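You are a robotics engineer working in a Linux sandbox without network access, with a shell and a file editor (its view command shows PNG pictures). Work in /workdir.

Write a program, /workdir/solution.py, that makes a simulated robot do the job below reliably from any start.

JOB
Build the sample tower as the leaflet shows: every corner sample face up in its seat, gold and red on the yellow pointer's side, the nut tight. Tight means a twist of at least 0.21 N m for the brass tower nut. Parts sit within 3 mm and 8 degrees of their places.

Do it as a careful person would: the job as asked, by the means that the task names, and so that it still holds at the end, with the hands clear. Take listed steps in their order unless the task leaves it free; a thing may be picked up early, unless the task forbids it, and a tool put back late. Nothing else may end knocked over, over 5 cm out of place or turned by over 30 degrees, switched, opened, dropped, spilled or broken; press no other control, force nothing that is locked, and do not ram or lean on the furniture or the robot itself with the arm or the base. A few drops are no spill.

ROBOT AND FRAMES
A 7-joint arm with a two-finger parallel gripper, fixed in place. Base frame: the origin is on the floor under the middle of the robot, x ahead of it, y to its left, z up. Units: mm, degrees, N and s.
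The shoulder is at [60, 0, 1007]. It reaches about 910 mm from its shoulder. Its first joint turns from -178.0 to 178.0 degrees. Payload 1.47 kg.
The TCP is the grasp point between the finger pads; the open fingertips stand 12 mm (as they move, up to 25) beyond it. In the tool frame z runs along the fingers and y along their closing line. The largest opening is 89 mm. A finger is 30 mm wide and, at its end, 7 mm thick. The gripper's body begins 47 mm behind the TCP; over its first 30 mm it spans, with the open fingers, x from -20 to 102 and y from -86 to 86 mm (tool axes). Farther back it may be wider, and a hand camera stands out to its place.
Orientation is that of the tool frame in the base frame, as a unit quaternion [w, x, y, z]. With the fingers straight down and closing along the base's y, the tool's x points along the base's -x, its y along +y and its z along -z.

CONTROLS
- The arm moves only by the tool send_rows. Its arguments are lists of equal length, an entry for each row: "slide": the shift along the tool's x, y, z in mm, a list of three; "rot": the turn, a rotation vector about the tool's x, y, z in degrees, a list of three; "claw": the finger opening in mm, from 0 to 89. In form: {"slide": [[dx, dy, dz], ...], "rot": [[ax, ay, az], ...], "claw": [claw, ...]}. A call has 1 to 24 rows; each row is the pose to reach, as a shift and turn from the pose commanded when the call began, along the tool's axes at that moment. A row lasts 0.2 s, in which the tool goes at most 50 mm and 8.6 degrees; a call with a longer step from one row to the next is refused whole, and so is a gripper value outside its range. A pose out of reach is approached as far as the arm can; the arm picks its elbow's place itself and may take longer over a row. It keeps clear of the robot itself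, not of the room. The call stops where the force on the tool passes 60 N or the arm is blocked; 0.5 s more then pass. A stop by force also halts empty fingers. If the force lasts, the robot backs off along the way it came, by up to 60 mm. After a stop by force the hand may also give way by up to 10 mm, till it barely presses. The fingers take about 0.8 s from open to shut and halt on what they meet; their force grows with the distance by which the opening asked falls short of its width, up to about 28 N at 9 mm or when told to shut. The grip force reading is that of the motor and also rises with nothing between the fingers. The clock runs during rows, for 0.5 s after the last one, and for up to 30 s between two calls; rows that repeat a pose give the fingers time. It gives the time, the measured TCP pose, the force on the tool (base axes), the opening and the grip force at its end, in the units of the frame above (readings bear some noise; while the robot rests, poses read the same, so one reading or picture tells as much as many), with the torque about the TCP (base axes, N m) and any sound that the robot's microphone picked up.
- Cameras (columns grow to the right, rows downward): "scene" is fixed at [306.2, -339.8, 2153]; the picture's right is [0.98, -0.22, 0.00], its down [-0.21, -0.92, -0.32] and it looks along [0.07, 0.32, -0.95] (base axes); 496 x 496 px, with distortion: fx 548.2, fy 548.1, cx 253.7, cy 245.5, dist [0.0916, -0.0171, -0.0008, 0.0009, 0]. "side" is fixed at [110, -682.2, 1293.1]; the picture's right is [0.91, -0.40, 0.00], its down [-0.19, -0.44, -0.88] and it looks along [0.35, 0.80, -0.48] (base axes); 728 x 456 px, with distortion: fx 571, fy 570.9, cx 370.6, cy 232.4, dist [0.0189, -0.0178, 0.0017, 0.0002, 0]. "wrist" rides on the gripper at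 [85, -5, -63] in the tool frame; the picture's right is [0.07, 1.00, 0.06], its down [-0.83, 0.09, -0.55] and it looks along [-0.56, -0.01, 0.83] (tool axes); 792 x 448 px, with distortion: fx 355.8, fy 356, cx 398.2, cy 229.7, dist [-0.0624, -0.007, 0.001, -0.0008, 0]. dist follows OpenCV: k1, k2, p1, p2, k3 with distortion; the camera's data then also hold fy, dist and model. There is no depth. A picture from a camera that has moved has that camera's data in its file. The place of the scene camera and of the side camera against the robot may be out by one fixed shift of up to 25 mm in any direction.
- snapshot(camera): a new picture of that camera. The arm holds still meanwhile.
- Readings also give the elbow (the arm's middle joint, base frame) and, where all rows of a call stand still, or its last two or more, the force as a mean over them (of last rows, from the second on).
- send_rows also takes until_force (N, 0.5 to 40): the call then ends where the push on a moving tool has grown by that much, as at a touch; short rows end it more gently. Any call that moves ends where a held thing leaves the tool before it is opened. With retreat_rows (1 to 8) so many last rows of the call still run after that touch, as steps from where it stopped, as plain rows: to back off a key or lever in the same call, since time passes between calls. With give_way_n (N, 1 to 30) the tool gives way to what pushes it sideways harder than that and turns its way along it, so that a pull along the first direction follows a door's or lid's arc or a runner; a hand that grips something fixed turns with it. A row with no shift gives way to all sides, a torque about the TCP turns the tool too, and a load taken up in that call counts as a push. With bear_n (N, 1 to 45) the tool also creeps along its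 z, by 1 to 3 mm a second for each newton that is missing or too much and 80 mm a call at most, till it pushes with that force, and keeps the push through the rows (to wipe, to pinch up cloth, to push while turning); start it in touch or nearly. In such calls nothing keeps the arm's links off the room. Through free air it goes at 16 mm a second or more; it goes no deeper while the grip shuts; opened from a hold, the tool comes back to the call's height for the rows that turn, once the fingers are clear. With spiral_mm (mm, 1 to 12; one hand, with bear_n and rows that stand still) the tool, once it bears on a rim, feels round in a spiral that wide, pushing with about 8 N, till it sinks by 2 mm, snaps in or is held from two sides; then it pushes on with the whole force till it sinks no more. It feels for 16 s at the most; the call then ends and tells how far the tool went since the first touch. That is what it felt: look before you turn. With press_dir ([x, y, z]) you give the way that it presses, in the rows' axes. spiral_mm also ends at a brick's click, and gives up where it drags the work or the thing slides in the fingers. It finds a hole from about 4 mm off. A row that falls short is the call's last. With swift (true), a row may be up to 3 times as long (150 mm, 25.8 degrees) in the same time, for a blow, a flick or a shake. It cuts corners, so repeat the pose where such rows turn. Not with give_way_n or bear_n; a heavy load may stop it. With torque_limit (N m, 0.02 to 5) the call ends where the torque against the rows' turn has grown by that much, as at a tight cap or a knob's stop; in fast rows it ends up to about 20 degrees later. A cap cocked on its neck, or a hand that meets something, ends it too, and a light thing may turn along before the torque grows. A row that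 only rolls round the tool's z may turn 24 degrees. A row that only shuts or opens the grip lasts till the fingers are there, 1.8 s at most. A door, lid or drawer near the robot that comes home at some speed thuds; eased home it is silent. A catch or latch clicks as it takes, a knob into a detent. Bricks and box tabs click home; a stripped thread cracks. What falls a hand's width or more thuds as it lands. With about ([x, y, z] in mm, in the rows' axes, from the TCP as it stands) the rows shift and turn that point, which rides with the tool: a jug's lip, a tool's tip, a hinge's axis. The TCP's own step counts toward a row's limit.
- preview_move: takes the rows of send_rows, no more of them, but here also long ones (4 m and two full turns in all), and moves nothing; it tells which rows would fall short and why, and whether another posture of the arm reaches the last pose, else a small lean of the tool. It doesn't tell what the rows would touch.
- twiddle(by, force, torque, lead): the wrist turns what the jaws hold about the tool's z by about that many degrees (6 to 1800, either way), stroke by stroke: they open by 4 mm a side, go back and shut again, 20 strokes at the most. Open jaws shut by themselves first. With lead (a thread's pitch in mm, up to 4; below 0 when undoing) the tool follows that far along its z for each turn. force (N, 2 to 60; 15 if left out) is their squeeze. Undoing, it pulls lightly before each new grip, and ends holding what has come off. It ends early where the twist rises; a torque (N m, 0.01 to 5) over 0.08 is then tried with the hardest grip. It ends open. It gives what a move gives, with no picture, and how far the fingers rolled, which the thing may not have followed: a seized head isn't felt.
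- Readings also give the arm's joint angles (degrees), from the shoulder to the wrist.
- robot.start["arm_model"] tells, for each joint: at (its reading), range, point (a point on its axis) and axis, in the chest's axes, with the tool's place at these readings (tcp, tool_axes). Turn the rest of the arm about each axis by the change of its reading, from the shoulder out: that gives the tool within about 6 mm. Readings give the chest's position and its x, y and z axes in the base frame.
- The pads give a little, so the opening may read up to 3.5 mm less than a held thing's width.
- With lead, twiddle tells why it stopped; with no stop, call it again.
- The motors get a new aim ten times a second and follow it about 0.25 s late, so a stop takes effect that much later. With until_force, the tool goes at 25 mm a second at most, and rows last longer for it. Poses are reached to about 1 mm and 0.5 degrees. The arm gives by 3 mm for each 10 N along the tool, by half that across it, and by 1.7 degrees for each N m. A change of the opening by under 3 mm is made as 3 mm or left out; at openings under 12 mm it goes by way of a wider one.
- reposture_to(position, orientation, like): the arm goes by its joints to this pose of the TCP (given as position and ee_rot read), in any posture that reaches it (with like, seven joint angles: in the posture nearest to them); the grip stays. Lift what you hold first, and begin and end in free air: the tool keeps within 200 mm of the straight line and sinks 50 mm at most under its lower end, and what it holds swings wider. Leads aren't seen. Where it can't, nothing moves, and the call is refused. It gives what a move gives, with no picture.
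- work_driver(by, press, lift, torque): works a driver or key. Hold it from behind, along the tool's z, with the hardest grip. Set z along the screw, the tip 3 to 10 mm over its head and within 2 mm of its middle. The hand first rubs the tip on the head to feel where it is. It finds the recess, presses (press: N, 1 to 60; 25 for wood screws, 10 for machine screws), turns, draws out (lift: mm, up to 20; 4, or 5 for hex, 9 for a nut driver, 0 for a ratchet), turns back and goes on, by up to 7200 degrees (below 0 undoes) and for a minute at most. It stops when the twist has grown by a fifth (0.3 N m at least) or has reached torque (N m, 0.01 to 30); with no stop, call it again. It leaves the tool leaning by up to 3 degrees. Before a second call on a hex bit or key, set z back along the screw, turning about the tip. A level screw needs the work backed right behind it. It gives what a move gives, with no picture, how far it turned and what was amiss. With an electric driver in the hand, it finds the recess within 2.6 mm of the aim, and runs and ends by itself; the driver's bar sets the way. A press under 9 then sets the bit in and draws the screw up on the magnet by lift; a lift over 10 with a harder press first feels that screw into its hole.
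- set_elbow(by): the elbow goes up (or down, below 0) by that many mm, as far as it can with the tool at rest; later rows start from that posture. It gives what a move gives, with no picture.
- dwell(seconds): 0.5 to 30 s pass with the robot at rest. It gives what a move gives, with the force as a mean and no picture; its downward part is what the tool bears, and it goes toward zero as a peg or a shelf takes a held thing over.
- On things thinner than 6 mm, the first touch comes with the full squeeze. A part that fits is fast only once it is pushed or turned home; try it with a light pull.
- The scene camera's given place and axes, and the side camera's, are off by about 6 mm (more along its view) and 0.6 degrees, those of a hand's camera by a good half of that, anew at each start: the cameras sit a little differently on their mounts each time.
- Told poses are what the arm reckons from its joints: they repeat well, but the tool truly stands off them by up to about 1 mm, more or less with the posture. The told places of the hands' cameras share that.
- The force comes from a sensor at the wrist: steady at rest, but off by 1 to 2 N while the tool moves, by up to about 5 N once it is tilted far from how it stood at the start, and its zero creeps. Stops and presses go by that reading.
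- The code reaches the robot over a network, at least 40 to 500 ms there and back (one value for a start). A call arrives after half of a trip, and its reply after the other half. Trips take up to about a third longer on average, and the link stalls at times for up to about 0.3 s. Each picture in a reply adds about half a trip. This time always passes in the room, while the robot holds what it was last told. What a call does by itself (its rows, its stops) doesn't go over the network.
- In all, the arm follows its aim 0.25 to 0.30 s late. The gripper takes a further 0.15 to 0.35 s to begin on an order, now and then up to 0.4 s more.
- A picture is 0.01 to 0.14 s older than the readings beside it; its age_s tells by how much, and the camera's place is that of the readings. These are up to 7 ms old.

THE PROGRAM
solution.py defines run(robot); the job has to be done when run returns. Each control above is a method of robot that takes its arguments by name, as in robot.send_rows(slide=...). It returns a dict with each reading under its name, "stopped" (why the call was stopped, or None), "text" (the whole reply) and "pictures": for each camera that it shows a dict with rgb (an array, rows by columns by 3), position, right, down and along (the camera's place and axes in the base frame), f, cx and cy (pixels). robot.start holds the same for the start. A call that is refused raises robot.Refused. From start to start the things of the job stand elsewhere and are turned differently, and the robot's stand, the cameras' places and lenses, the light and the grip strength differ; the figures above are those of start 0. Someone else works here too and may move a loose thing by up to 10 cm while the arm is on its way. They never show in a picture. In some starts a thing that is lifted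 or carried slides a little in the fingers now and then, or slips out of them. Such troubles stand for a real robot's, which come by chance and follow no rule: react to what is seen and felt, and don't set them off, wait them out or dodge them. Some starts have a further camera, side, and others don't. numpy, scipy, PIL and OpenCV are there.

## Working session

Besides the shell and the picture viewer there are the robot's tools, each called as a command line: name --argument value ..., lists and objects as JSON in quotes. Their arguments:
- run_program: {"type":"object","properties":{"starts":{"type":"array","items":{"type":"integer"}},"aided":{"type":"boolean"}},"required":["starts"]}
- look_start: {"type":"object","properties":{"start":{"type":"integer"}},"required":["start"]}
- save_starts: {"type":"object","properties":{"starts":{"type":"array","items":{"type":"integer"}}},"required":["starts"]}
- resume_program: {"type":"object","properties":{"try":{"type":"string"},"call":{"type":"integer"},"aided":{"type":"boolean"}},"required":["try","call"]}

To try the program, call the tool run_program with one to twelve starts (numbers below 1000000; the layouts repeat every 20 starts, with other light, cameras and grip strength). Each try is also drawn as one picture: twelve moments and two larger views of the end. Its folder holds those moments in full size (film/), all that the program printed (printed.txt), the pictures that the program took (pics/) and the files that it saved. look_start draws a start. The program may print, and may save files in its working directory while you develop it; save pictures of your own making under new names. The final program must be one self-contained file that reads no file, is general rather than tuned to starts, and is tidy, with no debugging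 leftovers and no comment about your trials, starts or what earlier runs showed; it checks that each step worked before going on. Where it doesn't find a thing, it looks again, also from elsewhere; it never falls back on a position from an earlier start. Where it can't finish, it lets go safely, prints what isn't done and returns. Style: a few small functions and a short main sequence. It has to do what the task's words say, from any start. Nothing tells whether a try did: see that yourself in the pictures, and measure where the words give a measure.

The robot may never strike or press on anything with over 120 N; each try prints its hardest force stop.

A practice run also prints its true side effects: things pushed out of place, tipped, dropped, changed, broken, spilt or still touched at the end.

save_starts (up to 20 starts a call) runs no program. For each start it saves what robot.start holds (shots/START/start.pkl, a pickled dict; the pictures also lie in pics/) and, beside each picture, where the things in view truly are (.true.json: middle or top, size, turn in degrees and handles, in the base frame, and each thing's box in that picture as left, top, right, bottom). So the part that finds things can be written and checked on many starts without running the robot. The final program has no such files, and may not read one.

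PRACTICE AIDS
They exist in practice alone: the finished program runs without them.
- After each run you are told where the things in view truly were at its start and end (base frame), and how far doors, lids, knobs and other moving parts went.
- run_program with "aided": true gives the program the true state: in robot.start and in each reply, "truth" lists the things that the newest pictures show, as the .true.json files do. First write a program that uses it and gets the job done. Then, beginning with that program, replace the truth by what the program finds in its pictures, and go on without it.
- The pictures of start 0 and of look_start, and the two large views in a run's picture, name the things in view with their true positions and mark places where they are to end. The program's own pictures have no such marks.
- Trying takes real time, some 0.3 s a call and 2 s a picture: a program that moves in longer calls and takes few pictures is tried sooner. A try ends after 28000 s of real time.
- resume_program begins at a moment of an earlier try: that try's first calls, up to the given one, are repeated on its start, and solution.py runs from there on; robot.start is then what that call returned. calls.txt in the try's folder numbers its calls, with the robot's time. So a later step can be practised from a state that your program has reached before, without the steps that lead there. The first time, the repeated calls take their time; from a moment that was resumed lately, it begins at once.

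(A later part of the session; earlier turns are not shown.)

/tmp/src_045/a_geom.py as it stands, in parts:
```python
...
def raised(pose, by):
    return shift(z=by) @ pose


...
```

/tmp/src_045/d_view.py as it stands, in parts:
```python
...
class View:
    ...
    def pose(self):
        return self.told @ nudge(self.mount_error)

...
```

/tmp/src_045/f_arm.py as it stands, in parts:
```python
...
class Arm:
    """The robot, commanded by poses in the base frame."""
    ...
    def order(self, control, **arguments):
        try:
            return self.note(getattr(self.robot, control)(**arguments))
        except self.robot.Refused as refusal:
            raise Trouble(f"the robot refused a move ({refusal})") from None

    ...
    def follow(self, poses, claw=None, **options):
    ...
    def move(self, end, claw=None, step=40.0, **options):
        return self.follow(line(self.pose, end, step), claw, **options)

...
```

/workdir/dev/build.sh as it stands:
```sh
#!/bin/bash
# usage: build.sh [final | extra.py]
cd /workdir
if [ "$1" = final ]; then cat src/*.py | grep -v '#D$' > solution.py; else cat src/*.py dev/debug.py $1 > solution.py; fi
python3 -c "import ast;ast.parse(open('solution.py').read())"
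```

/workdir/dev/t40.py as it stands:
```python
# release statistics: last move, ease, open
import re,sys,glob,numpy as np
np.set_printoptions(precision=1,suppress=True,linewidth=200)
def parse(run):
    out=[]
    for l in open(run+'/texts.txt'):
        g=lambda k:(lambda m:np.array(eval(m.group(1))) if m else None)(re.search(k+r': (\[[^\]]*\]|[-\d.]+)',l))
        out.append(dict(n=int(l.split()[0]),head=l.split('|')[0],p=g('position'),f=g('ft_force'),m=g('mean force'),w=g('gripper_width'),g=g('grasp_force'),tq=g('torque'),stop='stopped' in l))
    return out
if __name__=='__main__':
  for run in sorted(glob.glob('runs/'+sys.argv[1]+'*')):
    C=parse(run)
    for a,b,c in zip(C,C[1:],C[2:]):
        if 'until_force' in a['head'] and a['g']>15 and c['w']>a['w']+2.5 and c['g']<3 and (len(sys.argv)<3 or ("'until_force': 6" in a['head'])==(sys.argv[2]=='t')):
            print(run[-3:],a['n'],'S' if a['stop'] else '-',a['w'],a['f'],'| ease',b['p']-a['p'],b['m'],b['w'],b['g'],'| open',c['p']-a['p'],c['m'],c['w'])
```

```bash
cd /workdir && grep -n -B3 -A2 "60 N" runs/029_start217/texts.txt | sed 's/joint angles.*chest axes: [^a-z]*//' | cut -c1-420; cat dev/debug.py; python3 dev/t40.py 044_start81 s | head -50
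```

```text
53-82 send_rows {'claw': 2, 'until_force': 10} | t: 188.2 position: [590.0, 86.0, 1011.6] ee_rot: [0.244, -0.564, 0.769, 0.176] ft_force: [0.8, -0.5, -1.6] torque: [0.08, 0.1, 0.11] gripper_width: 25.5 grasp_force: 28.4 
54-84 send_rows {'claw': 1, 'until_force': 5} | t: 190.4 position: [589.0, 86.5, 983.0] ee_rot: [0.244, -0.559, 0.771, 0.18] ft_force: [0.7, -0.7, -1.5] torque: [0.08, 0.1, 0.11] gripper_width: 25.5 grasp_force: 27.8 
55-85 send_rows {'claw': 5, 'until_force': 6} | t: 197.5 position: [589.8, 86.7, 823.5] ee_rot: [0.244, -0.562, 0.77, 0.178] ft_force: [-1.7, -0.4, 3.2] torque: [0.06, 0.15, 0.11] gripper_width: 25.5 grasp_force: 28.0 
56:87 send_rows {'claw': 3} | t: 200.3 position: [589.3, 86.5, 823.3] ee_rot: [0.242, -0.562, 0.771, 0.179] ft_force: [-0.3, -0.9, -0.9] mean force: [-0.34, -0.92, 1.62] torque: [0.12, 0.11, 0.13] gripper_width: 26.6 grasp_force: 0.6 stops so far: 1, the hardest at 60 N stopped in row 3: the force on the tool passed its limit at 60 N (the readings are from after the stop); the commanded pose is now the measured one
57:88 send_rows {'claw': 4} | t: 201.9 position: [589.7, 86.9, 824.0] ee_rot: [0.247, -0.562, 0.77, 0.176] ft_force: [1.0, -0.5, -0.3] mean force: [0.92, -0.56, -0.33] torque: [0.08, 0.12, 0.12] gripper_width: 35.5 grasp_force: 0.1 stops so far: 1, the hardest at 60 N
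58:89 send_rows {'claw': 4} | t: 203.4 position: [585.0, 73.1, 858.7] ee_rot: [0.247, -0.562, 0.77, 0.176] ft_force: [0.8, -0.5, -0.3] torque: [0.09, 0.1, 0.1] gripper_width: 35.5 grasp_force: 0.1 stops so far: 1, the hardest at 60 N
59:90 send_rows {'claw': 23} | t: 208.7 position: [612.5, -4.4, 982.3] ee_rot: [-0.011, 0.988, 0.087, 0.127] ft_force: [0.3, -0.2, 0.0] torque: [0.03, 0.04, -0.01] gripper_width: 88.8 grasp_force: 0.2 stops so far: 1, the hardest at 60 N
60:91 send_rows {'claw': 1, 'until_force': 10} | t: 210.0 position: [612.5, -3.9, 968.1] ee_rot: [-0.012, 0.988, 0.085, 0.132] ft_force: [0.2, 0.0, 0.3] torque: [-0.01, 0.04, -0.01] gripper_width: 88.8 grasp_force: 0.1 stops so far: 1, the hardest at 60 N
61:93 send_rows {'claw': 10} | t: 212.9 position: [615.2, 127.8, 983.0] ee_rot: [-0.002, 0.818, 0.575, 0.0] ft_force: [0.0, 0.0, 0.2] torque: [0.0, 0.0, 0.0] gripper_width: 88.8 grasp_force: 0.0 stops so far: 1, the hardest at 60 N
62:95 send_rows {'claw': 7} | t: 215.9 position: [624.7, -82.1, 967.6] ee_rot: [0.001, 0.907, 0.42, 0.002] ft_force: [0.0, 0.3, 0.1] torque: [-0.06, 0.01, -0.02] gripper_width: 88.8 grasp_force: 0.0 stops so far: 1, the hardest at 60 N
63:96 send_rows {'claw': 3, 'until_force': 10} | t: 220.3 position: [623.6, -82.7, 873.3] ee_rot: [0.002, 0.907, 0.42, 0.0] ft_force: [0.0, 0.1, 0.2] torque: [-0.01, 0.0, -0.01] gripper_width: 88.8 grasp_force: 0.1 stops so far: 1, the hardest at 60 N
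64:98 send_rows {'claw': 10} | t: 223.3 position: [577.4, -187.9, 859.7] ee_rot: [0.01, 0.988, -0.089, 0.128] ft_force: [0.2, 0.1, 0.2] torque: [-0.02, 0.05, -0.02] gripper_width: 88.8 grasp_force: 0.1 stops so far: 1, the hardest at 60 N
65:100 send_rows {'claw': 8} | t: 227.4 position: [593.1, -72.9, 943.7] ee_rot: [0.002, 0.973, 0.232, 0.001] ft_force: [-0.1, 0.3, 0.5] torque: [-0.05, -0.01, -0.02] gripper_width: 37.4 grasp_force: 0.1 stops so far: 1, the hardest at 60 N
66:101 send_rows {'claw': 4, 'until_force': 10} | t: 232.9 position: [592.1, -73.9, 821.7] ee_rot: [0.0, 0.972, 0.236, -0.001] ft_force: [0.0, 0.2, 0.2] torque: [-0.04, 0.0, -0.01] gripper_width: 37.4 grasp_force: 0.2 stops so far: 1, the hardest at 60 N
67:103 send_rows {'claw': 1, 'until_force': 5} | t: 235.4 position: [593.0, -73.0, 785.0] ee_rot: [0.0, 0.973, 0.232, -0.001] ft_force: [0.3, 0.0, 0.2] torque: [-0.02, 0.02, 0.0] gripper_width: 37.4 grasp_force: 0.1 stops so far: 1, the hardest at 60 N
68:104 send_rows {'claw': 3} | t: 236.7 position: [592.5, -72.7, 785.3] ee_rot: [0.001, 0.973, 0.232, -0.001] ft_force: [0.3, 0.2, 0.4] mean force: [0.21, 0.22, 0.35] torque: [-0.05, 0.0, 0.0] gripper_width: 23.7 grasp_force: 27.6 stops so far: 1, the hardest at 60 N
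69:105 send_rows {'claw': 3} | t: 238.0 position: [591.5, -73.5, 823.8] ee_rot: [0.0, 0.973, 0.232, -0.001] ft_force: [0.1, 0.2, -0.2] torque: [-0.03, 0.01, -0.02] gripper_width: 23.7 grasp_force: 28.2 stops so far: 1, the hardest at 60 N
70:106 send_rows {'claw': 24} | t: 243.5 position: [641.7, 18.6, 1004.0] ee_rot: [0.002, -0.618, 0.786, 0.001] ft_force: [0.0, 0.2, -0.1] torque: [-0.04, 0.0, -0.01] gripper_width: 23.7 grasp_force: 28.1 stops so far: 1, the hardest at 60 N
71:107 send_rows {'claw': 4} | t: 245.0 position: [670.8, 106.4, 1004.4] ee_rot: [0.0, -0.576, 0.818, 0.001] ft_force: [0.1, -0.2, 0.2] torque: [0.02, -0.01, -0.01] gripper_width: 23.7 grasp_force: 28.0 stops so far: 1, the hardest at 60 N
72:108 send_rows {'claw': 4, 'until_force': 10} | t: 251.4 position: [670.4, 107.5, 862.0] ee_rot: [0.001, -0.576, 0.818, 0.002] ft_force: [0.2, 0.1, 0.1] torque: [-0.03, 0.02, -0.01] gripper_width: 23.7 grasp_force: 27.6 stops so far: 1, the hardest at 60 N
73:110 send_rows {'claw': 1, 'until_force': 5} | t: 253.6 position: [670.5, 107.7, 831.8] ee_rot: [0.001, -0.579, 0.815, 0.007] ft_force: [0.1, 0.1, -0.1] torque: [-0.02, 0.01, -0.01] gripper_width: 23.7 grasp_force: 27.8 stops so far: 1, the hardest at 60 N
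74:112 send_rows {'claw': 1, 'until_force': 5} | t: 254.9 position: [670.7, 108.6, 823.0] ee_rot: [-0.004, -0.579, 0.815, 0.007] ft_force: [-0.4, 0.3, 0.9] torque: [-0.04, 0.04, -0.01] gripper_width: 23.7 grasp_force: 27.9 stops so far: 1, the hardest at 60 N
75:113 send_rows {'claw': 3} | t: 256.7 position: [670.7, 108.3, 822.8] ee_rot: [-0.004, -0.579, 0.815, 0.011] ft_force: [0.1, 0.2, 0.1] mean force: [0.06, 0.27, 0.21] torque: [-0.04, 0.03, 0.0] gripper_width: 23.7 grasp_force: 0.0 stops so far: 1, the hardest at 60 N
76:114 send_rows {'claw': 4} | t: 258.2 position: [671.9, 108.5, 822.7] ee_rot: [-0.004, -0.579, 0.815, 0.008] ft_force: [-0.1, 0.1, 0.0] mean force: [0.02, 0.07, 0.06] torque: [-0.01, -0.01, -0.01] gripper_width: 27.8 grasp_force: 0.1 stops so far: 1, the hardest at 60 N
77:115 send_rows {'claw': 4} | t: 259.7 position: [671.7, 108.2, 862.4] ee_rot: [-0.004, -0.579, 0.815, 0.007] ft_force: [-0.1, 0.1, -0.2] torque: [-0.02, -0.01, -0.02] gripper_width: 27.8 grasp_force: 0.0 stops so far: 1, the hardest at 60 N
78:116 send_rows {'claw': 21} | t: 264.7 position: [611.6, -4.6, 983.5] ee_rot: [-0.01, 0.987, 0.088, 0.134] ft_force: [0.3, 0.1, 0.1] torque: [-0.01, 0.03, -0.01] gripper_width: 88.8 grasp_force: 0.0 stops so far: 1, the hardest at 60 N
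79:117 send_rows {'claw': 1, 'until_force': 10} | t: 266.0 position: [611.3, -4.5, 967.1] ee_rot: [-0.012, 0.988, 0.082, 0.127] ft_force: [0.1, 0.1, 0.2] torque: [-0.01, 0.03, -0.01] gripper_width: 88.8 grasp_force: 0.0 stops so far: 1, the hardest at 60 N
80:119 send_rows {'claw': 10} | t: 269.0 position: [615.6, 127.9, 982.9] ee_rot: [-0.001, 0.818, 0.575, -0.001] ft_force: [0.2, 0.1, -0.1] torque: [-0.01, 0.01, 0.0] gripper_width: 88.8 grasp_force: 0.0 stops so far: 1, the hardest at 60 N
81:121 send_rows {'claw': 9} | t: 272.7 position: [456.5, -21.5, 904.4] ee_rot: [0.001, 0.891, 0.455, 0.002] ft_force: [-0.4, 0.1, 0.0] torque: [-0.01, -0.05, -0.02] gripper_width: 88.8 grasp_force: 0.1 stops so far: 1, the hardest at 60 N
82:122 send_rows {'claw': 1, 'until_force': 10} | t: 274.6 position: [457.1, -21.3, 873.2] ee_rot: [0.002, 0.891, 0.455, 0.001] ft_force: [0.0, 0.1, -0.1] torque: [-0.03, 0.01, 0.01] gripper_width: 88.8 grasp_force: 0.0 stops so far: 1, the hardest at 60 N
83:124 send_rows {'claw': 19} | t: 279.5 position: [433.6, -69.6, 873.2] ee_rot: [-0.001, 0.839, -0.545, -0.002] ft_force: [0.0, 0.0, -0.1] torque: [0.0, 0.0, -0.01] gripper_width: 88.8 grasp_force: 0.0 stops so far: 1, the hardest at 60 N
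84:126 send_rows {'claw': 7} | t: 282.2 position: [453.0, -49.3, 825.6] ee_rot: [0.001, 0.973, -0.231, 0.0] ft_force: [0.3, 0.0, 0.2] torque: [0.0, 0.03, 0.0] gripper_width: 84.7 grasp_force: 0.1 stops so far: 1, the hardest at 60 N
85:127 send_rows {'claw': 1, 'until_force': 10} | t: 283.3 position: [451.7, -49.1, 815.1] ee_rot: [0.0, 0.973, -0.233, 0.0] ft_force: [0.1, 0.0, 0.1] torque: [0.0, 0.0, 0.0] gripper_width: 84.7 grasp_force: 0.0 stops so far: 1, the hardest at 60 N
86:129 send_rows {'claw': 1, 'until_force': 5} | t: 285.8 position: [452.5, -49.7, 777.1] ee_rot: [0.0, 0.973, -0.233, 0.0] ft_force: [0.0, 0.0, 0.1] torque: [0.0, -0.01, 0.0] gripper_width: 84.7 grasp_force: 0.1 stops so far: 1, the hardest at 60 N
87:130 send_rows {'claw': 3} | t: 287.7 position: [453.4, -49.5, 777.6] ee_rot: [0.001, 0.973, -0.233, 0.0] ft_force: [-0.2, 0.0, 0.1] mean force: [-0.12, -0.04, 0.23] torque: [-0.01, 0.0, -0.02] gripper_width: 71.0 grasp_force: 27.4 stops so far: 1, the hardest at 60 N
88:131 send_rows {'claw': 3} | t: 289.1 position: [453.1, -49.6, 815.7] ee_rot: [0.001, 0.973, -0.233, 0.0] ft_force: [0.0, 0.2, -0.2] torque: [-0.02, 0.0, -0.01] gripper_width: 71.0 grasp_force: 28.2 stops so far: 1, the hardest at 60 N
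89:132 send_rows {'claw': 11} | t: 292.0 position: [643.8, 28.0, 995.8] ee_rot: [-0.001, 0.986, -0.169, -0.002] ft_force: [-0.2, 0.0, 0.0] torque: [0.0, -0.05, -0.01] gripper_width: 71.0 grasp_force: 27.5 stops so far: 1, the hardest at 60 N
90:133 send_rows {'claw': 4, 'until_force': 10} | t: 298.3 position: [642.2, 27.1, 855.4] ee_rot: [0.004, 0.987, -0.162, 0.002] ft_force: [0.2, 0.1, 0.0] torque: [-0.02, 0.02, -0.01] gripper_width: 71.0 grasp_force: 27.7 stops so far: 1, the hardest at 60 N
91:135 send_rows {'claw': 1, 'until_force': 5} | t: 300.5 position: [643.1, 28.8, 824.9] ee_rot: [-0.001, 0.986, -0.167, -0.007] ft_force: [0.0, -0.1, -0.2] torque: [0.02, -0.02, 0.0] gripper_width: 71.0 grasp_force: 27.7 stops so far: 1, the hardest at 60 N
92:137 send_rows {'claw': 1, 'until_force': 5} | t: 301.9 position: [642.7, 27.9, 815.4] ee_rot: [-0.002, 0.985, -0.171, -0.007] ft_force: [0.1, -0.1, 1.3] torque: [0.05, 0.04, 0.03] gripper_width: 71.0 grasp_force: 27.8 stops so far: 1, the hardest at 60 N
93:138 send_rows {'claw': 3} | t: 303.7 position: [642.5, 28.0, 815.2] ee_rot: [0.001, 0.985, -0.171, -0.005] ft_force: [0.0, -0.1, -0.2] mean force: [0.21, -0.02, 0.27] torque: [0.01, 0.0, 0.0] gripper_width: 71.0 grasp_force: 0.0 stops so far: 1, the hardest at 60 N
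94:139 send_rows {'claw': 4} | t: 305.2 position: [642.9, 27.1, 815.0] ee_rot: [-0.002, 0.985, -0.171, -0.007] ft_force: [0.0, 0.0, -0.2] mean force: [0.1, 0.04, -0.11] torque: [0.0, 0.01, 0.0] gripper_width: 75.1 grasp_force: 0.1 stops so far: 1, the hardest at 60 N
95:140 send_rows {'claw': 4} | t: 306.7 position: [642.6, 27.0, 854.9] ee_rot: [-0.002, 0.985, -0.171, -0.007] ft_force: [0.1, 0.1, -0.2] torque: [-0.02, 0.01, -0.01] gripper_width: 75.1 grasp_force: 0.0 stops so far: 1, the hardest at 60 N
96:141 send_rows {'claw': 8} | t: 309.1 position: [609.0, 54.3, 987.7] ee_rot: [-0.002, 0.906, -0.424, -0.001] ft_force: [0.0, -0.4, -0.1] torque: [0.05, -0.02, 0.0] gripper_width: 88.8 grasp_force: 0.1 stops so far: 1, the hardest at 60 N
97:142 send_rows {'claw': 1, 'until_force': 10} | t: 310.1 position: [609.2, 57.1, 983.2] ee_rot: [0.001, 0.907, -0.421, 0.002] ft_force: [0.1, 0.3, 0.2] torque: [-0.03, 0.01, -0.01] gripper_width: 88.8 grasp_force: 0.1 stops so far: 1, the hardest at 60 N
98:144 send_rows {'claw': 10} | t: 313.0 position: [574.7, 170.5, 990.2] ee_rot: [-0.01, 0.988, 0.086, 0.128] ft_force: [0.1, 0.0, -0.1] torque: [-0.02, 0.01, 0.0] gripper_width: 88.8 grasp_force: 0.0 stops so far: 1, the hardest at 60 N
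99:145 send_rows {'claw': 1, 'until_force': 10} | t: 314.3 position: [574.9, 171.5, 974.4] ee_rot: [-0.013, 0.987, 0.086, 0.132] ft_force: [0.2, 0.1, 0.0] torque: [-0.01, 0.03, 0.0] gripper_width: 88.8 grasp_force: 0.1 stops so far: 1, the hardest at 60 N
100:147 send_rows {'claw': 14} | t: 319.2 position: [638.1, -141.6, 881.6] ee_rot: [-0.003, 0.815, -0.58, 0.0] ft_force: [0.1, 0.2, 0.0] torque: [-0.04, 0.01, -0.01] gripper_width: 88.8 grasp_force: 0.1 stops so far: 1, the hardest at 60 N
101:148 send_rows {'claw': 1, 'until_force': 10} | t: 320.3 position: [636.7, -142.0, 872.3] ee_rot: [0.002, 0.815, -0.579, -0.003] ft_force: [0.1, 0.0, 0.0] torque: [0.0, 0.01, -0.01] gripper_width: 88.8 grasp_force: 0.0 stops so far: 1, the hardest at 60 N
102:150 send_rows {'claw': 11} | t: 323.4 position: [642.7, -39.2, 984.3] ee_rot: [0.014, 0.987, -0.095, 0.132] ft_force: [0.3, 0.3, 0.1] torque: [-0.03, 0.06, -0.02] gripper_width: 88.8 grasp_force: 0.1 stops so far: 1, the hardest at 60 N
103:151 send_rows {'claw': 4, 'until_force': 10} | t: 328.9 position: [642.0, -38.4, 863.4] ee_rot: [0.011, 0.987, -0.096, 0.128] ft_force: [0.1, 0.2, 0.2] torque: [-0.04, 0.02, -0.01] gripper_width: 88.8 grasp_force: 0.0 stops so far: 1, the hardest at 60 N
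104:153 send_rows {'claw': 12} | t: 332.7 position: [658.5, -100.1, 822.2] ee_rot: [0.003, 0.968, 0.25, 0.001] ft_force: [0.1, 0.3, -0.3] torque: [-0.04, 0.01, -0.01] gripper_width: 84.7 grasp_force: 0.1 stops so far: 1, the hardest at 60 N
105:154 send_rows {'claw': 1, 'until_force': 10} | t: 333.7 position: [659.1, -99.2, 814.5] ee_rot: [-0.001, 0.969, 0.245, 0.001] ft_force: [0.2, 0.1, -0.2] torque: [-0.01, 0.02, -0.01] gripper_width: 84.7 grasp_force: 0.1 stops so far: 1, the hardest at 60 N
106:156 send_rows {'claw': 1, 'until_force': 5} | t: 336.2 position: [657.7, -99.7, 776.9] ee_rot: [-0.002, 0.968, 0.25, 0.0] ft_force: [0.2, 0.2, 0.0] torque: [-0.03, 0.02, -0.01] gripper_width: 84.7 grasp_force: 0.1 stops so far: 1, the hardest at 60 N
107:157 send_rows {'claw': 3} | t: 338.1 position: [659.0, -99.9, 777.1] ee_rot: [0.003, 0.969, 0.247, -0.003] ft_force: [0.1, -0.3, 0.2] mean force: [0.06, -0.01, 0.1] torque: [0.02, 0.02, -0.01] gripper_width: 71.0 grasp_force: 27.6 stops so far: 1, the hardest at 60 N
108:158 send_rows {'claw': 3} | t: 339.4 position: [658.7, -100.3, 814.5] ee_rot: [0.003, 0.969, 0.247, -0.003] ft_force: [0.0, 0.0, -0.2] torque: [0.0, 0.01, 0.0] gripper_width: 71.0 grasp_force: 27.6 stops so far: 1, the hardest at 60 N
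109:159 send_rows {'claw': 24} | t: 344.9 position: [590.2, -12.1, 995.3] ee_rot: [0.004, -0.63, 0.777, 0.003] ft_force: [0.0, -0.1, -0.4] torque: [0.0, 0.0, -0.01] gripper_width: 71.0 grasp_force: 27.9 stops so far: 1, the hardest at 60 N
110:160 send_rows {'claw': 4} | t: 346.6 position: [525.5, 44.6, 995.4] ee_rot: [0.002, -0.572, 0.82, 0.005] ft_force: [0.2, 0.1, -0.1] torque: [-0.02, 0.02, 0.0] gripper_width: 71.0 grasp_force: 27.2 stops so far: 1, the hardest at 60 N
111:161 send_rows {'claw': 4, 'until_force': 10} | t: 352.8 position: [524.3, 43.4, 855.8] ee_rot: [0.001, -0.572, 0.82, 0.004] ft_force: [0.2, 0.1, -0.2] torque: [-0.01, 0.03, 0.0] gripper_width: 71.0 grasp_force: 27.5 stops so far: 1, the hardest at 60 N
112:163 send_rows {'claw': 1, 'until_force': 5} | t: 355.0 position: [525.4, 45.0, 824.8] ee_rot: [0.001, -0.576, 0.818, 0.009] ft_force: [-0.1, 0.0, 0.0] torque: [-0.01, -0.02, 0.0] gripper_width: 71.0 grasp_force: 28.3 stops so far: 1, the hardest at 60 N
< truncated lines 61-774 >
...251] ft_force: [0.7, 0.3, 0.2] torque: [-0.05, 0.06, 0.01] gripper_width: 88.8 grasp_force: 0.0 stops so far: 1, the hardest at 60 N
827:1218 send_rows {'claw': 7} | t: 2460.6 position: [473.6, 150.5, 1085.1] ee_rot: [-0.047, 0.951, 0.168, 0.256] ft_force: [0.4, 0.7, 0.2] torque: [-0.12, 0.05, -0.04] gripper_width: 88.8 grasp_force: 0.1 stops so far: 1, the hardest at 60 N
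828:1220 send_rows {'claw': 8} | t: 2463.4 position: [680.1, -0.6, 1084.3] ee_rot: [0.001, 0.966, -0.001, 0.258] ft_force: [0.4, 0.6, 0.4] torque: [-0.11, 0.05, -0.06] gripper_width: 88.8 grasp_force: 0.1 stops so far: 1, the hardest at 60 N
829:1221 reposture_to {} | t: 2464.6 position: [680.3, -1.0, 1084.2] ee_rot: [0.001, 0.966, 0.0, 0.258] ft_force: [0.3, 0.7, 0.5] torque: [-0.11, 0.04, -0.06] gripper_width: 88.8 grasp_force: 0.1 stops so far: 1, the hardest at 60 N
830:1223 send_rows {'claw': 6} | t: 2466.9 position: [512.5, -79.8, 1084.9] ee_rot: [0.022, 0.962, -0.086, 0.26] ft_force: [0.6, 0.8, 0.4] torque: [-0.13, 0.08, -0.08] gripper_width: 88.8 grasp_force: 0.1 stops so far: 1, the hardest at 60 N
831:1225 send_rows {'claw': 7} | t: 2469.4 position: [397.5, -282.1, 1085.3] ee_rot: [0.087, 0.908, -0.329, 0.242] ft_force: [0.4, 0.9, 0.7] torque: [-0.1, 0.06, -0.09] gripper_width: 88.8 grasp_force: 0.1 stops so far: 1, the hardest at 60 N
832:1227 send_rows {'claw': 13} | t: 2474.6 position: [605.3, 95.5, 1006.8] ee_rot: [0.002, 0.917, -0.399, 0.001] ft_force: [0.1, 0.6, 0.4] torque: [-0.11, -0.01, -0.02] gripper_width: 88.8 grasp_force: 0.0 stops so far: 1, the hardest at 60 N
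833:1228 send_rows {'claw': 1, 'until_force': 10} | t: 2475.6 position: [604.2, 93.9, 1004.0] ee_rot: [-0.001, 0.917, -0.398, -0.002] ft_force: [0.1, 0.4, 0.3] torque: [-0.08, -0.04, 0.01] gripper_width: 88.8 grasp_force: 0.0 stops so far: 1, the hardest at 60 N
834:1230 send_rows {'claw': 24} | t: 2481.3 position: [586.6, 149.5, 1003.1] ee_rot: [0.002, 0.576, 0.818, 0.0] ft_force: [0.1, 0.6, 0.4] torque: [-0.1, -0.02, 0.0] gripper_width: 88.8 grasp_force: 0.1 stops so far: 1, the hardest at 60 N
835:1231 send_rows {'claw': 2} | t: 2482.5 position: [585.7, 154.5, 1002.8] ee_rot: [0.0, 0.478, 0.878, 0.0] ft_force: [0.0, 0.7, 0.1] torque: [-0.13, -0.04, -0.01] gripper_width: 88.8 grasp_force: 0.0 stops so far: 1, the hardest at 60 N
836:1233 send_rows {'claw': 20} | t: 2488.0 position: [444.4, 134.0, 887.9] ee_rot: [-0.011, 0.989, 0.077, 0.128] ft_force: [-0.1, 1.0, 0.2] torque: [-0.18, -0.05, -0.04] gripper_width: 88.8 grasp_force: 0.0 stops so far: 1, the hardest at 60 N
837:1234 send_rows {'claw': 1, 'until_force': 10} | t: 2490.0 position: [445.1, 135.2, 857.4] ee_rot: [-0.011, 0.989, 0.078, 0.128] ft_force: [0.4, 0.8, 0.3] torque: [-0.13, 0.03, -0.02] gripper_width: 88.8 grasp_force: 0.0 stops so far: 1, the hardest at 60 N
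838:1236 send_rows {'claw': 18} | t: 2494.6 position: [444.8, 17.3, 941.3] ee_rot: [0.002, -0.639, 0.769, -0.002] ft_force: [0.0, 0.7, 0.2] torque: [-0.12, -0.02, 0.0] gripper_width: 88.8 grasp_force: 0.1 stops so far: 1, the hardest at 60 N
839:1237 send_rows {'claw': 2, 'until_force': 10} | t: 2497.0 position: [444.1, 16.8, 899.1] ee_rot: [0.002, -0.637, 0.771, -0.002] ft_force: [0.0, 0.8, 0.1] torque: [-0.14, -0.04, 0.0] gripper_width: 88.8 grasp_force: 0.0 stops so far: 1, the hardest at 60 N
840:1239 send_rows {'claw': 10} | t: 2500.9 position: [685.6, -32.6, 915.5] ee_rot: [0.002, 0.865, -0.502, -0.002] ft_force: [0.0, 0.7, 0.3] torque: [-0.12, -0.02, -0.02] gripper_width: 88.8 grasp_force: 0.0 stops so far: 1, the hardest at 60 N
841:1240 send_rows {'claw': 2, 'until_force': 10} | t: 2503.6 position: [685.0, -32.6, 865.4] ee_rot: [0.002, 0.864, -0.503, -0.002] ft_force: [-0.2, 0.6, 0.2] torque: [-0.1, -0.06, 0.0] gripper_width: 88.8 grasp_force: 0.1 stops so far: 1, the hardest at 60 N
842:1242 send_rows {'claw': 20} | t: 2509.3 position: [715.8, 37.7, 973.3] ee_rot: [-0.001, 0.866, 0.5, 0.003] ft_force: [-0.1, 0.6, 0.2] torque: [-0.11, -0.05, 0.0] gripper_width: 88.8 grasp_force: 0.1 stops so far: 1, the hardest at 60 N
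843:1243 send_rows {'claw': 2, 'until_force': 10} | t: 2513.0 position: [716.5, 37.3, 899.0] ee_rot: [0.003, 0.866, 0.5, -0.003] ft_force: [0.0, 0.9, 0.2] torque: [-0.14, -0.02, 0.0] gripper_width: 88.8 grasp_force: 0.2 stops so far: 1, the hardest at 60 N
844:1245 send_rows {'claw': 13} | t: 2516.8 position: [619.5, 246.7, 974.9] ee_rot: [0.0, 0.415, 0.91, 0.003] ft_force: [0.0, 0.7, 0.0] torque: [-0.1, -0.02, 0.0] gripper_width: 88.8 grasp_force: 0.0 stops so far: 1, the hardest at 60 N
845:1246 send_rows {'claw': 3, 'until_force': 10} | t: 2521.9 position: [619.4, 246.7, 865.3] ee_rot: [0.002, 0.416, 0.91, 0.0] ft_force: [0.0, 0.7, 0.3] torque: [-0.12, -0.03, 0.0] gripper_width: 88.8 grasp_force: 0.0 stops so far: 1, the hardest at 60 N
846:1248 send_rows {'claw': 18} | t: 2526.4 position: [683.9, 225.0, 899.3] ee_rot: [0.001, 0.984, 0.181, -0.002] ft_force: [0.0, 0.8, 0.2] torque: [-0.13, -0.02, -0.01] gripper_width: 88.8 grasp_force: 0.1 stops so far: 1, the hardest at 60 N
847:1250 dwell {'seconds': 1.0} | t: 2528.4 position: [683.7, 225.0, 899.0] ee_rot: [0.001, 0.983, 0.182, -0.002] ft_force: [-0.1, 0.8, 0.2] mean force: [-0.02, 0.7, 0.22] torque: [-0.13, -0.03, -0.02] gripper_width: 88.8 grasp_force: 0.1 stops so far: 1, the hardest at 60 N
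848:1251 send_rows {'claw': 3} | t: 2529.7 position: [683.7, 225.0, 899.0] ee_rot: [0.001, 0.983, 0.182, -0.002] ft_force: [0.0, 0.7, 0.2] mean force: [-0.02, 0.72, 0.23] torque: [-0.12, -0.02, -0.01] gripper_width: 88.8 grasp_force: 0.1 stops so far: 1, the hardest at 60 N
849:1252 send_rows {'claw': 11} | t: 2532.6 position: [435.6, 136.4, 1083.5] ee_rot: [-0.046, 0.952, 0.162, 0.256] ft_force: [0.6, 0.6, 0.2] torque: [-0.09, 0.06, -0.03] gripper_width: 88.8 grasp_force: 0.0 stops so far: 1, the hardest at 60 N
850:1253 reposture_to {} | t: 2537.6 position: [435.5, 136.0, 1083.7] ee_rot: [-0.046, 0.952, 0.162, 0.256] ft_force: [0.4, 0.4, 0.2] torque: [-0.08, 0.05, -0.03] gripper_width: 88.8 grasp_force: 0.1 stops so far: 1, the hardest at 60 N
851:1254 send_rows {'claw': 12} | t: 2540.8 position: [609.7, 56.2, 1061.9] ee_rot: [0.0, 0.907, -0.42, 0.0] ft_force: [0.1, 0.7, 0.7] torque: [-0.15, -0.04, -0.01] gripper_width: 88.8 grasp_force: 0.2 stops so far: 1, the hardest at 60 N
852:1256 send_rows {'claw': 19} | t: 2545.6 position: [616.9, 128.4, 1057.9] ee_rot: [0.002, 0.821, 0.571, 0.0] ft_force: [-0.1, 0.6, 0.3] torque: [-0.1, -0.05, -0.01] gripper_width: 88.8 grasp_force: 0.1 stops so far: 1, the hardest at 60 N
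853:1258 send_rows {'claw': 2, 'until_force': 10} | t: 2549.9 position: [616.5, 127.5, 1098.0] ee_rot: [0.002, 0.821, 0.571, 0.0] ft_force: [0.1, 0.8, 0.1] torque: [-0.13, -0.03, -0.02] gripper_width: 88.8 grasp_force: 0.0 stops so far: 1, the hardest at 60 N
import pickle, time, traceback
np.set_printoptions(precision=1, suppress=True, linewidth=200)
LOG=[]; STATE={'n':0}; TEXTS=[]
def six(T): return np.r_[T[:3,3], rotvec(T)]
def say(*a): print(*[('%.2f'%x if isinstance(x,(float,np.floating)) else x[:45] if isinstance(x,str) and x.startswith('stopped') else x) for x in a],'@%d'%STATE['n'])
_vinit=View.__init__
def _vi(self,*a): _vinit(self,*a); self.call=STATE['n']
View.__init__=_vi
def keep(tag, views, things=()):
    for v in views: LOG.append((tag, v.__dict__|{'rgb':None}, [(t.kind.name,t.pose.copy()) for t in things]))
    return '#%d'%(len(LOG)-1)
class Spy:
    def __init__(s,r): s.r=r; s.start=r.start; s.Refused=r.Refused
    def __getattr__(s,name):
        def f(**k):
            r=getattr(s.r,name)(**k); STATE['n']+=1
            if name!='snapshot': TEXTS.append('%d %s %s | %s'%(STATE['n'],name,{a:(len(b) if a=='claw' else b) for a,b in k.items() if a not in('slide','rot','position','orientation','like')},' '.join(r['text'].split())))
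            return r
        return f
_run=run
def run(robot):
    t0=time.time(); c0=time.process_time()
    try: _run(Spy(robot))
    finally:
        b=STATE.get('bench'); pickle.dump((LOG,getattr(b,'scale',1)),open('log.pkl','wb'))
        if hasattr(b,'table'): pickle.dump(b.table.__dict__,open('table.pkl','wb'))
        open('texts.txt','w').write('\n'.join(TEXTS))
        open('trace.txt','w').write('\n'.join(TRACE)); _print('wall %.0f cpu %.0f'%(time.time()-t0,time.process_time()-c0))
TRACE=[]; _print=print; SHOWN=[0]
def print(*a,**k):
    s=' '.join(map(str,a)); TRACE.append(s)
    if s[:1] in 'NS' and s or s[:3]=='The' or s[:1]=='!' and not s.startswith(('! slid','! spiral')) and SHOWN[0]<8: _print(s[:130]); SHOWN[0]+=1
812 121 - 23.5 [-0.2 -0.1  0.3] | ease [0.2 0.  0.2] [-0.2 -0.   0.3] 24.1 0.3 | open [-0.4  1.2  0.2] [-0.3 -0.1 -0.1] 26.9
812 148 - 71.7 [-0.5 -0.5  0. ] | ease [-0.1 -0.1  0. ] [-0.6 -0.5 -0.1] 72.1 0.1 | open [ 0.8 -0.1 -1. ] [-0.6 -0.3  0.1] 74.8
812 174 - 71.7 [-0.2 -0.3  0.4] | ease [ 0.2 -0.1  0. ] [-0.  -0.4  0. ] 71.7 0.1 | open [-0.1 -1.  -0.1] [-0.1 -0.6 -0.1] 74.8
812 201 - 71.7 [ 0.  -0.3  0.1] | ease [0.1 0.1 0. ] [-0.1 -0.3  0.1] 72.1 0.0 | open [-1.3 -0.4  0.1] [-0.3 -0.2  0.4] 74.8
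812 279 - 57.5 [-0.5 -0.2  0.6] | ease [ 0.1 -0.1  0.1] [-0.4 -0.1  0.6] 57.5 1.5 | open [1.6 0.6 0.2] [-0.3 -0.2  0.4] 61.5
812 305 - 57.5 [-0.6 -0.4  0.9] | ease [0.  0.2 0.2] [-0.7 -0.2  0.7] 58.1 0.0 | open [0.6 0.2 0.1] [-0.8 -0.1  0.5] 60.9
812 330 - 58.1 [-0.4 -0.2  0.6] | ease [0.1 0.  0.2] [-0.4 -0.1  0.6] 58.1 0.0 | open [-0.5 -1.   0.4] [-0.4 -0.1  0.8] 61.9
812 355 - 57.5 [-0.2 -0.2  0.7] | ease [-0.1  0.   0. ] [ 0.1 -0.   0.5] 58.1 0.0 | open [-1.2 -0.8  0. ] [-0.1 -0.1  0.9] 60.9
812 433 - 43.5 [ 0.  -0.4  1.3] | ease [ 0.  -0.1 -0.1] [ 0.  -0.5  1.2] 43.9 0.1 | open [ 1.  -0.4 -0.2] [ 0.1 -0.6  1.1] 47.3
812 483 - 43.5 [-0.1 -0.5  1.7] | ease [0.  0.  0.1] [-0.2 -0.6  1.6] 43.5 1.6 | open [ 1.2 -0.1  0. ] [-0.2 -0.5  1.4] 47.6
812 508 - 43.5 [-0.7 -0.8  1.8] | ease [0.1 0.  0.1] [-0.6 -0.5  1.6] 43.5 1.0 | open [-0.3 -0.6  0.2] [-0.5 -0.5  1.5] 47.6
812 532 - 43.5 [-0.2 -0.2  2.3] | ease [0. 0. 0.] [-0.4 -0.3  1.9] 43.5 1.4 | open [-1.2  0.1  0.2] [-0.3 -0.6  1.8] 47.6
812 580 S 31.3 [-2.5 -3.5 -0.3] | ease [ 0.4  1.1 -3.4] [-0.5 -1.1  1.7] 47.3 0.0 | open [ 0.   1.1 -5.8] [-0.8 -0.3  1.4] 47.3
813 110 - 70.0 [ 0.3  0.4 -0.1] | ease [ 0.  -0.1  0.1] [ 0.1  0.2 -0.1] 70.0 0.1 | open [0.4 1.  0.1] [0.  0.1 0.1] 73.1
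813 135 - 70.0 [ 0.2  0.2 -0.1] | ease [ 0.  -0.1  0. ] [ 0.1  0.1 -0.1] 70.0 0.8 | open [0.9 0.8 0. ] [ 0.1  0.2 -0.2] 73.1
813 160 - 70.0 [0.  1.  0.5] | ease [-0.3 -0.2 -0.1] [-0.1  0.5  0.1] 70.3 0.2 | open [-1.7  0.2  0. ] [-0.1  0.4  0.1] 73.1
813 185 - 70.0 [-0.1  0.5  0. ] | ease [ 0.  -0.2 -1.1] [ 0.   0.3 -0. ] 70.3 0.1 | open [-0.7  1.   0. ] [ 0.   0.4 -0.1] 73.1
813 261 - 56.3 [-0.2  0.1 -0.2] | ease [ 0.  -0.2  0. ] [-0.3  0.3 -0.3] 56.3 0.0 | open [1.1 0.6 0.2] [-0.4  0.2 -0.1] 59.6
813 291 - 56.3 [-0.2  0.5  0.2] | ease [-0.3 -0.2  0. ] [-0.3  0.3 -0.2] 56.3 0.0 | open [0.7 0.9 0. ] [-0.5  0.4 -0.2] 59.6
813 319 - 56.3 [-0.4  0.3 -0.5] | ease [-0.1  0.   0.4] [-0.3  0.2 -0.5] 56.8 0.1 | open [-1.  -0.2 -0.5] [-0.2  0.2 -0.3] 59.6
813 343 - 56.3 [-0.3  0.2 -0.2] | ease [0. 0. 0.] [-0.3  0.2 -0.3] 56.3 0.0 | open [0. 0. 0.] [-0.3  0.1 -0.3] 59.6
813 471 - 42.8 [-0.3  0.6  0. ] | ease [-0.1 -0.1  0. ] [-0.4  0.5 -0.1] 42.8 0.3 | open [ 1.2  0.8 -0.1] [-0.4  0.4 -0. ] 46.8
813 496 - 42.8 [-0.5  0.8  1.3] | ease [ 0.   0.  -0.3] [-0.5  0.7  0.2] 43.1 0.1 | open [ 1.1 -0.3 -0.3] [-0.4  0.6  0. ] 45.9
813 520 - 42.8 [-0.4  0.4  0.3] | ease [-0.1  0.   0. ] [-0.4  0.5 -0.1] 42.8 0.6 | open [ 0.9 -1.   0.1] [-0.3  0.4 -0.1] 46.8
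813 543 - 42.8 [-0.2  0.6 -0.2] | ease [-0.2 -0.1  0. ] [-0.3  0.7  0. ] 43.1 0.7 | open [0.  1.  0.1] [-0.1  0.5 -0.3] 46.5
813 591 S 30.8 [ 1.4  3.6 -1.9] | ease [ 0.3 -0.8 -3.3] [ 0.1  0.6 -0.1] 45.6 0.1 | open [ 0.5 -1.3 -5.2] [-0.1  0.7  0. ] 45.6
815 123 - 69.1 [-0.1  0.5 -0.3] | ease [-0.1  0.   0. ] [-0.2  0.4 -0.2] 69.1 0.0 | open [ 1.3 -0.3 -0.1] [-0.1  0.2 -0.3] 72.4
815 149 - 69.1 [-0.1 -0.3  1.4] | ease [-0.7  0.1 -0.7] [-0.1 -0.1  0.4] 69.1 0.0 | open [ 1.5 -0.2 -0.6] [-0.   0.2  0. ] 72.4
815 174 - 69.1 [0.  0.4 0.2] | ease [-0.1 -0.1  0. ] [0.1 0.5 0.2] 69.1 0.1 | open [-0.1 -0.1  0. ] [0.1 0.3 0.4] 72.4
815 199 - 69.1 [0.1 0.7 1. ] | ease [ 0.1 -0.4 -0.8] [0.2 0.2 0.6] 69.1 0.9 | open [0.1 1.1 0.2] [0.2 0.3 0. ] 72.7
815 275 - 55.6 [0.2 0.3 1.4] | ease [-0.1 -0.1 -0.4] [0.1 0.2 0.3] 56.0 0.0 | open [ 1.5  0.  -0.2] [ 0.3  0.2 -0.2] 58.9
815 300 - 55.6 [ 0.1  0.5 -0.1] | ease [0. 0. 0.] [ 0.2  0.6 -0.2] 55.6 1.2 | open [0. 0. 0.] [ 0.2  0.6 -0.3] 59.6
815 325 - 55.6 [-0.1  0.4  0.8] | ease [-0.1  0.   0. ] [0.1 0.5 0.3] 56.0 0.1 | open [ 0.1 -1.5  0.1] [0.  0.2 0.1] 58.9
815 351 - 55.6 [0.7 0.4 0.9] | ease [-0.3 -0.1 -0.2] [0.2 0.2 0.3] 57.6 3.9 | open [ 0.8  0.9 -0.1] [ 0.1  0.1 -0. ] 60.5
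815 395 S 24.8 [-0.2 -0.6  1.7] | ease [ 1.  -0.6 -0.1] [ 0.1 -0.   0.3] 24.8 0.7 | open [-0.4  0.5 -0.2] [-0.1  0.3  0.3] 32.8
815 441 - 41.9 [0.  0.2 0.1] | ease [ 0.1 -0.2  0.1] [0.  0.2 0.1] 42.5 0.0 | open [-0.3  1.3  0.2] [-0.4  0.1  0.4] 45.5
815 466 - 41.9 [-0.4  0.2  1. ] | ease [ 0.2  0.4 -0.6] [-0.   0.3  0. ] 42.5 0.1 | open [ 0.8 -0.5  0.6] [0.1 0.5 0.1] 45.5
815 490 - 41.9 [-0.5  0.1  0.3] | ease [0.  0.  0.1] [-0.3  0.1  0. ] 42.5 0.0 | open [ 0.3 -1.6 -0.1] [-0.3  0.1  0. ] 45.5
815 537 S 41.9 [-0.3 -0.1  0.8] | ease [ 0.   0.  -0.1] [-0.1 -0.2  0.1] 42.5 0.1 | open [ 0.   0.  -0.1] [-0.2 -0.2  0. ] 50.4
815 553 S 15.1 [-1.9  0.   0.7] | ease [ 0.  -0.2 -0.2] [-1.3 -0.1 -0.1] 15.1 0.0 | open [ 0.  -0.2 -0.2] [-1.3 -0.1 -0.2] 23.2
815 569 S 15.1 [-1.5 -0.1  1.1] | ease [0. 0. 0.] [-1.   0.1  0.4] 15.1 0.0 | open [0. 0. 0.] [-1.   0.   0.3] 23.2
815 588 - 41.9 [-0.6  0.1  3. ] | ease [-0.3 -0.3 -0.3] [-0.2  0.5  2.8] 42.5 0.2 | open [-0.5  0.7 -0.8] [-0.2 -0.2  2.6] 45.5
815 636 S 30.4 [-0.6 -0.2 -1.2] | ease [-0.2 -0.5 -3.9] [-0.3 -0.1  0. ] 46.8 0.1 | open [ 0.2 -0.1 -5.8] [-0.4 -0.4  0.1] 46.4
816 101 S 24.4 [ 0.  -0.3  0.8] | ease [ 0.  -0.1 -0.2] [0.3 0.1 0.6] 24.4 1.0 | open [ 0.  -0.1 -0.2] [0.2 0.1 0.5] 32.5
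816 164 - 67.1 [ 0.3 -0.4  0.4] | ease [-0.1 -0.1  0. ] [ 0.4 -0.4  0.3] 67.6 0.1 | open [-1.6  0.   0.4] [ 0.5 -0.5  0.1] 70.5
816 189 - 67.6 [ 0.2 -0.2 -0.1] | ease [0. 0. 0.] [ 0.4 -0.2 -0.3] 67.6 0.0 | open [0.4 0.7 0. ] [ 0.4 -0.1 -0.3] 71.5
816 219 - 67.1 [ 0.9 -0.5 -0.2] | ease [0. 0. 0.] [ 0.7 -0.5 -0.1] 67.6 0.0 | open [ 0.9 -0.2 -0.2] [ 0.6 -0.6 -0.1] 70.5
816 246 - 67.6 [ 0.3 -1.   0.8] | ease [-0.4 -0.8  0.1] [ 0.5 -0.6  0.1] 67.6 0.0 | open [ 0.1 -0.6 -0.3] [ 0.5 -0.4  0.2] 71.5
816 323 - 54.1 [ 0.4 -0.8  0.1] | ease [ 0.  -0.1 -0.1] [ 0.5 -0.7 -0.1] 54.1 1.3 | open [-0.3  1.3 -0.3] [ 0.5 -0.8  0. ] 58.0
816 347 - 54.3 [ 0.4 -1.1  0. ] | ease [ 0.1 -0.4 -0.9] [ 0.5 -0.9  0. ] 54.9 0.8 | open [0.8 0.7 0.5] [ 0.7 -0.8 -0.1] 57.7Exception ignored on flushing sys.stdout:
BrokenPipeError: [Errno 32] Broken pipe
```

```bash
cd /workdir
cat > dev/e9.py <<'E'
def _run(robot):
    arm=Arm(robot); arm.claw=0
    def show(t): _print(t,arm.pose[:3,3],arm.force,arm.reply.get('mean force'),arm.opening,arm.reply['grasp_force'],arm.reply['stopped'])
    show('start')
    arm.order('dwell',seconds=1.0); show('dwell')
    arm.move(raised(arm.pose,1.7)); show('lift')
    hand=arm.pose
    arm.follow([hand]*3,25.6); show('ease')
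    arm.follow([hand]*4,35.6); show('open')
E
dev/build.sh dev/e9.py; grep -h "lower False" runs/044*/trace.txt | wc -l
```

```text
415
```

resume_program --try "045_start910" --call 255

```text
start 910: the program ran to its end; ended at 559 s after 5 calls; force stops 0; side effects: the hand isn't clear of tower tier1; picture: runs/054_start910/film.png
truly, at the start (base frame, mm): tower foot middle [519.0, 73.0, 843.0], turned -114.0 degrees; black sleeve middle [448.0, 493.0, 766.0], turned -131.0 degrees; large tier middle [665.0, 379.0, 766.0], turned 85.0 degrees; large gold corner sample middle [437.0, -100.0, 763.0], turned -46.0 degrees; large red corner sample middle [350.0, -68.0, 763.0], turned 60.0 degrees; large blue corner sample middle [507.0, -114.0, 763.0], turned -39.0 degrees; large white corner sample middle [587.0, -112.0, 763.0], turned -35.0 degrees; black sleeve middle [457.0, 431.0, 766.0], turned -19.0 degrees; medium tier middle [436.0, 282.0, 766.0], turned 159.0 degrees; medium gold corner sample middle [566.0, -228.0, 762.0], turned 159.0 degrees; medium red corner sample middle [326.0, -172.0, 762.0], turned 147.0 degrees; medium blue corner sample middle [397.0, -219.0, 762.0], turned 104.0 degrees; medium white corner sample middle [486.0, -213.0, 762.0], turned 100.0 degrees; black sleeve middle [454.0, 380.0, 766.0], turned -100.0 degrees; small tier middle [588.0, 227.0, 766.0], turned 3.0 degrees; small gold corner sample middle [318.0, -319.0, 762.0], turned -2.0 degrees
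truly, at the end (base frame, mm): tower foot middle [573.0, 50.0, 843.0], turned -115.0 degrees; large tier middle [586.0, 43.0, 798.0], turned 65.0 degrees; large gold corner sample middle [565.0, 103.0, 801.0], turned -115.0 degrees; large red corner sample middle [527.0, 21.0, 801.0], turned -25.0 degrees; large blue corner sample middle [608.0, -16.0, 801.0], turned 65.0 degrees; large white corner sample middle [647.0, 65.0, 801.0], turned 155.0 degrees; black sleeve middle [457.0, 431.0, 766.0], turned -19.0 degrees; medium tier middle [586.0, 43.0, 845.0], turned 156.0 degrees; medium gold corner sample middle [566.0, -228.0, 762.0], turned 159.0 degrees; medium red corner sample middle [326.0, -172.0, 762.0], turned 147.0 degrees; medium blue corner sample middle [397.0, -219.0, 762.0], turned 104.0 degrees; medium white corner sample middle [486.0, -213.0, 762.0], turned 100.0 degrees; black sleeve middle [587.0, 43.0, 821.0], turned -110.0 degrees; small tier middle [588.0, 227.0, 766.0], turned 3.0 degrees; small gold corner sample middle [318.0, -319.0, 762.0], turned -2.0 degrees; small red corner sample middle [431.0, -299.0, 762.0], turned -7.0 degrees
start [589.   49.4 872. ] [-1.1  0.1  4.7] None 25.6 27.9 None
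dwell [589.1  49.4 872. ] [-1.1  0.3  4.7] [-1.12, 0.19, 4.71] 25.6 27.8 None
lift [589.1  49.4 872. ] [-0.6  0.2  2.4] None 25.6 28.2 None
ease [588.8  49.7 871.3] [ 0.2  0.1 -0.3] [-0.24, 0.12, 0.33] 25.6 0.7 None
open [588.8  49.7 871.3] [-0.2  0.  -0.3] [-0.22, 0.06, -0.27] 35.6 0.2 None
wall 11 cpu 0
```

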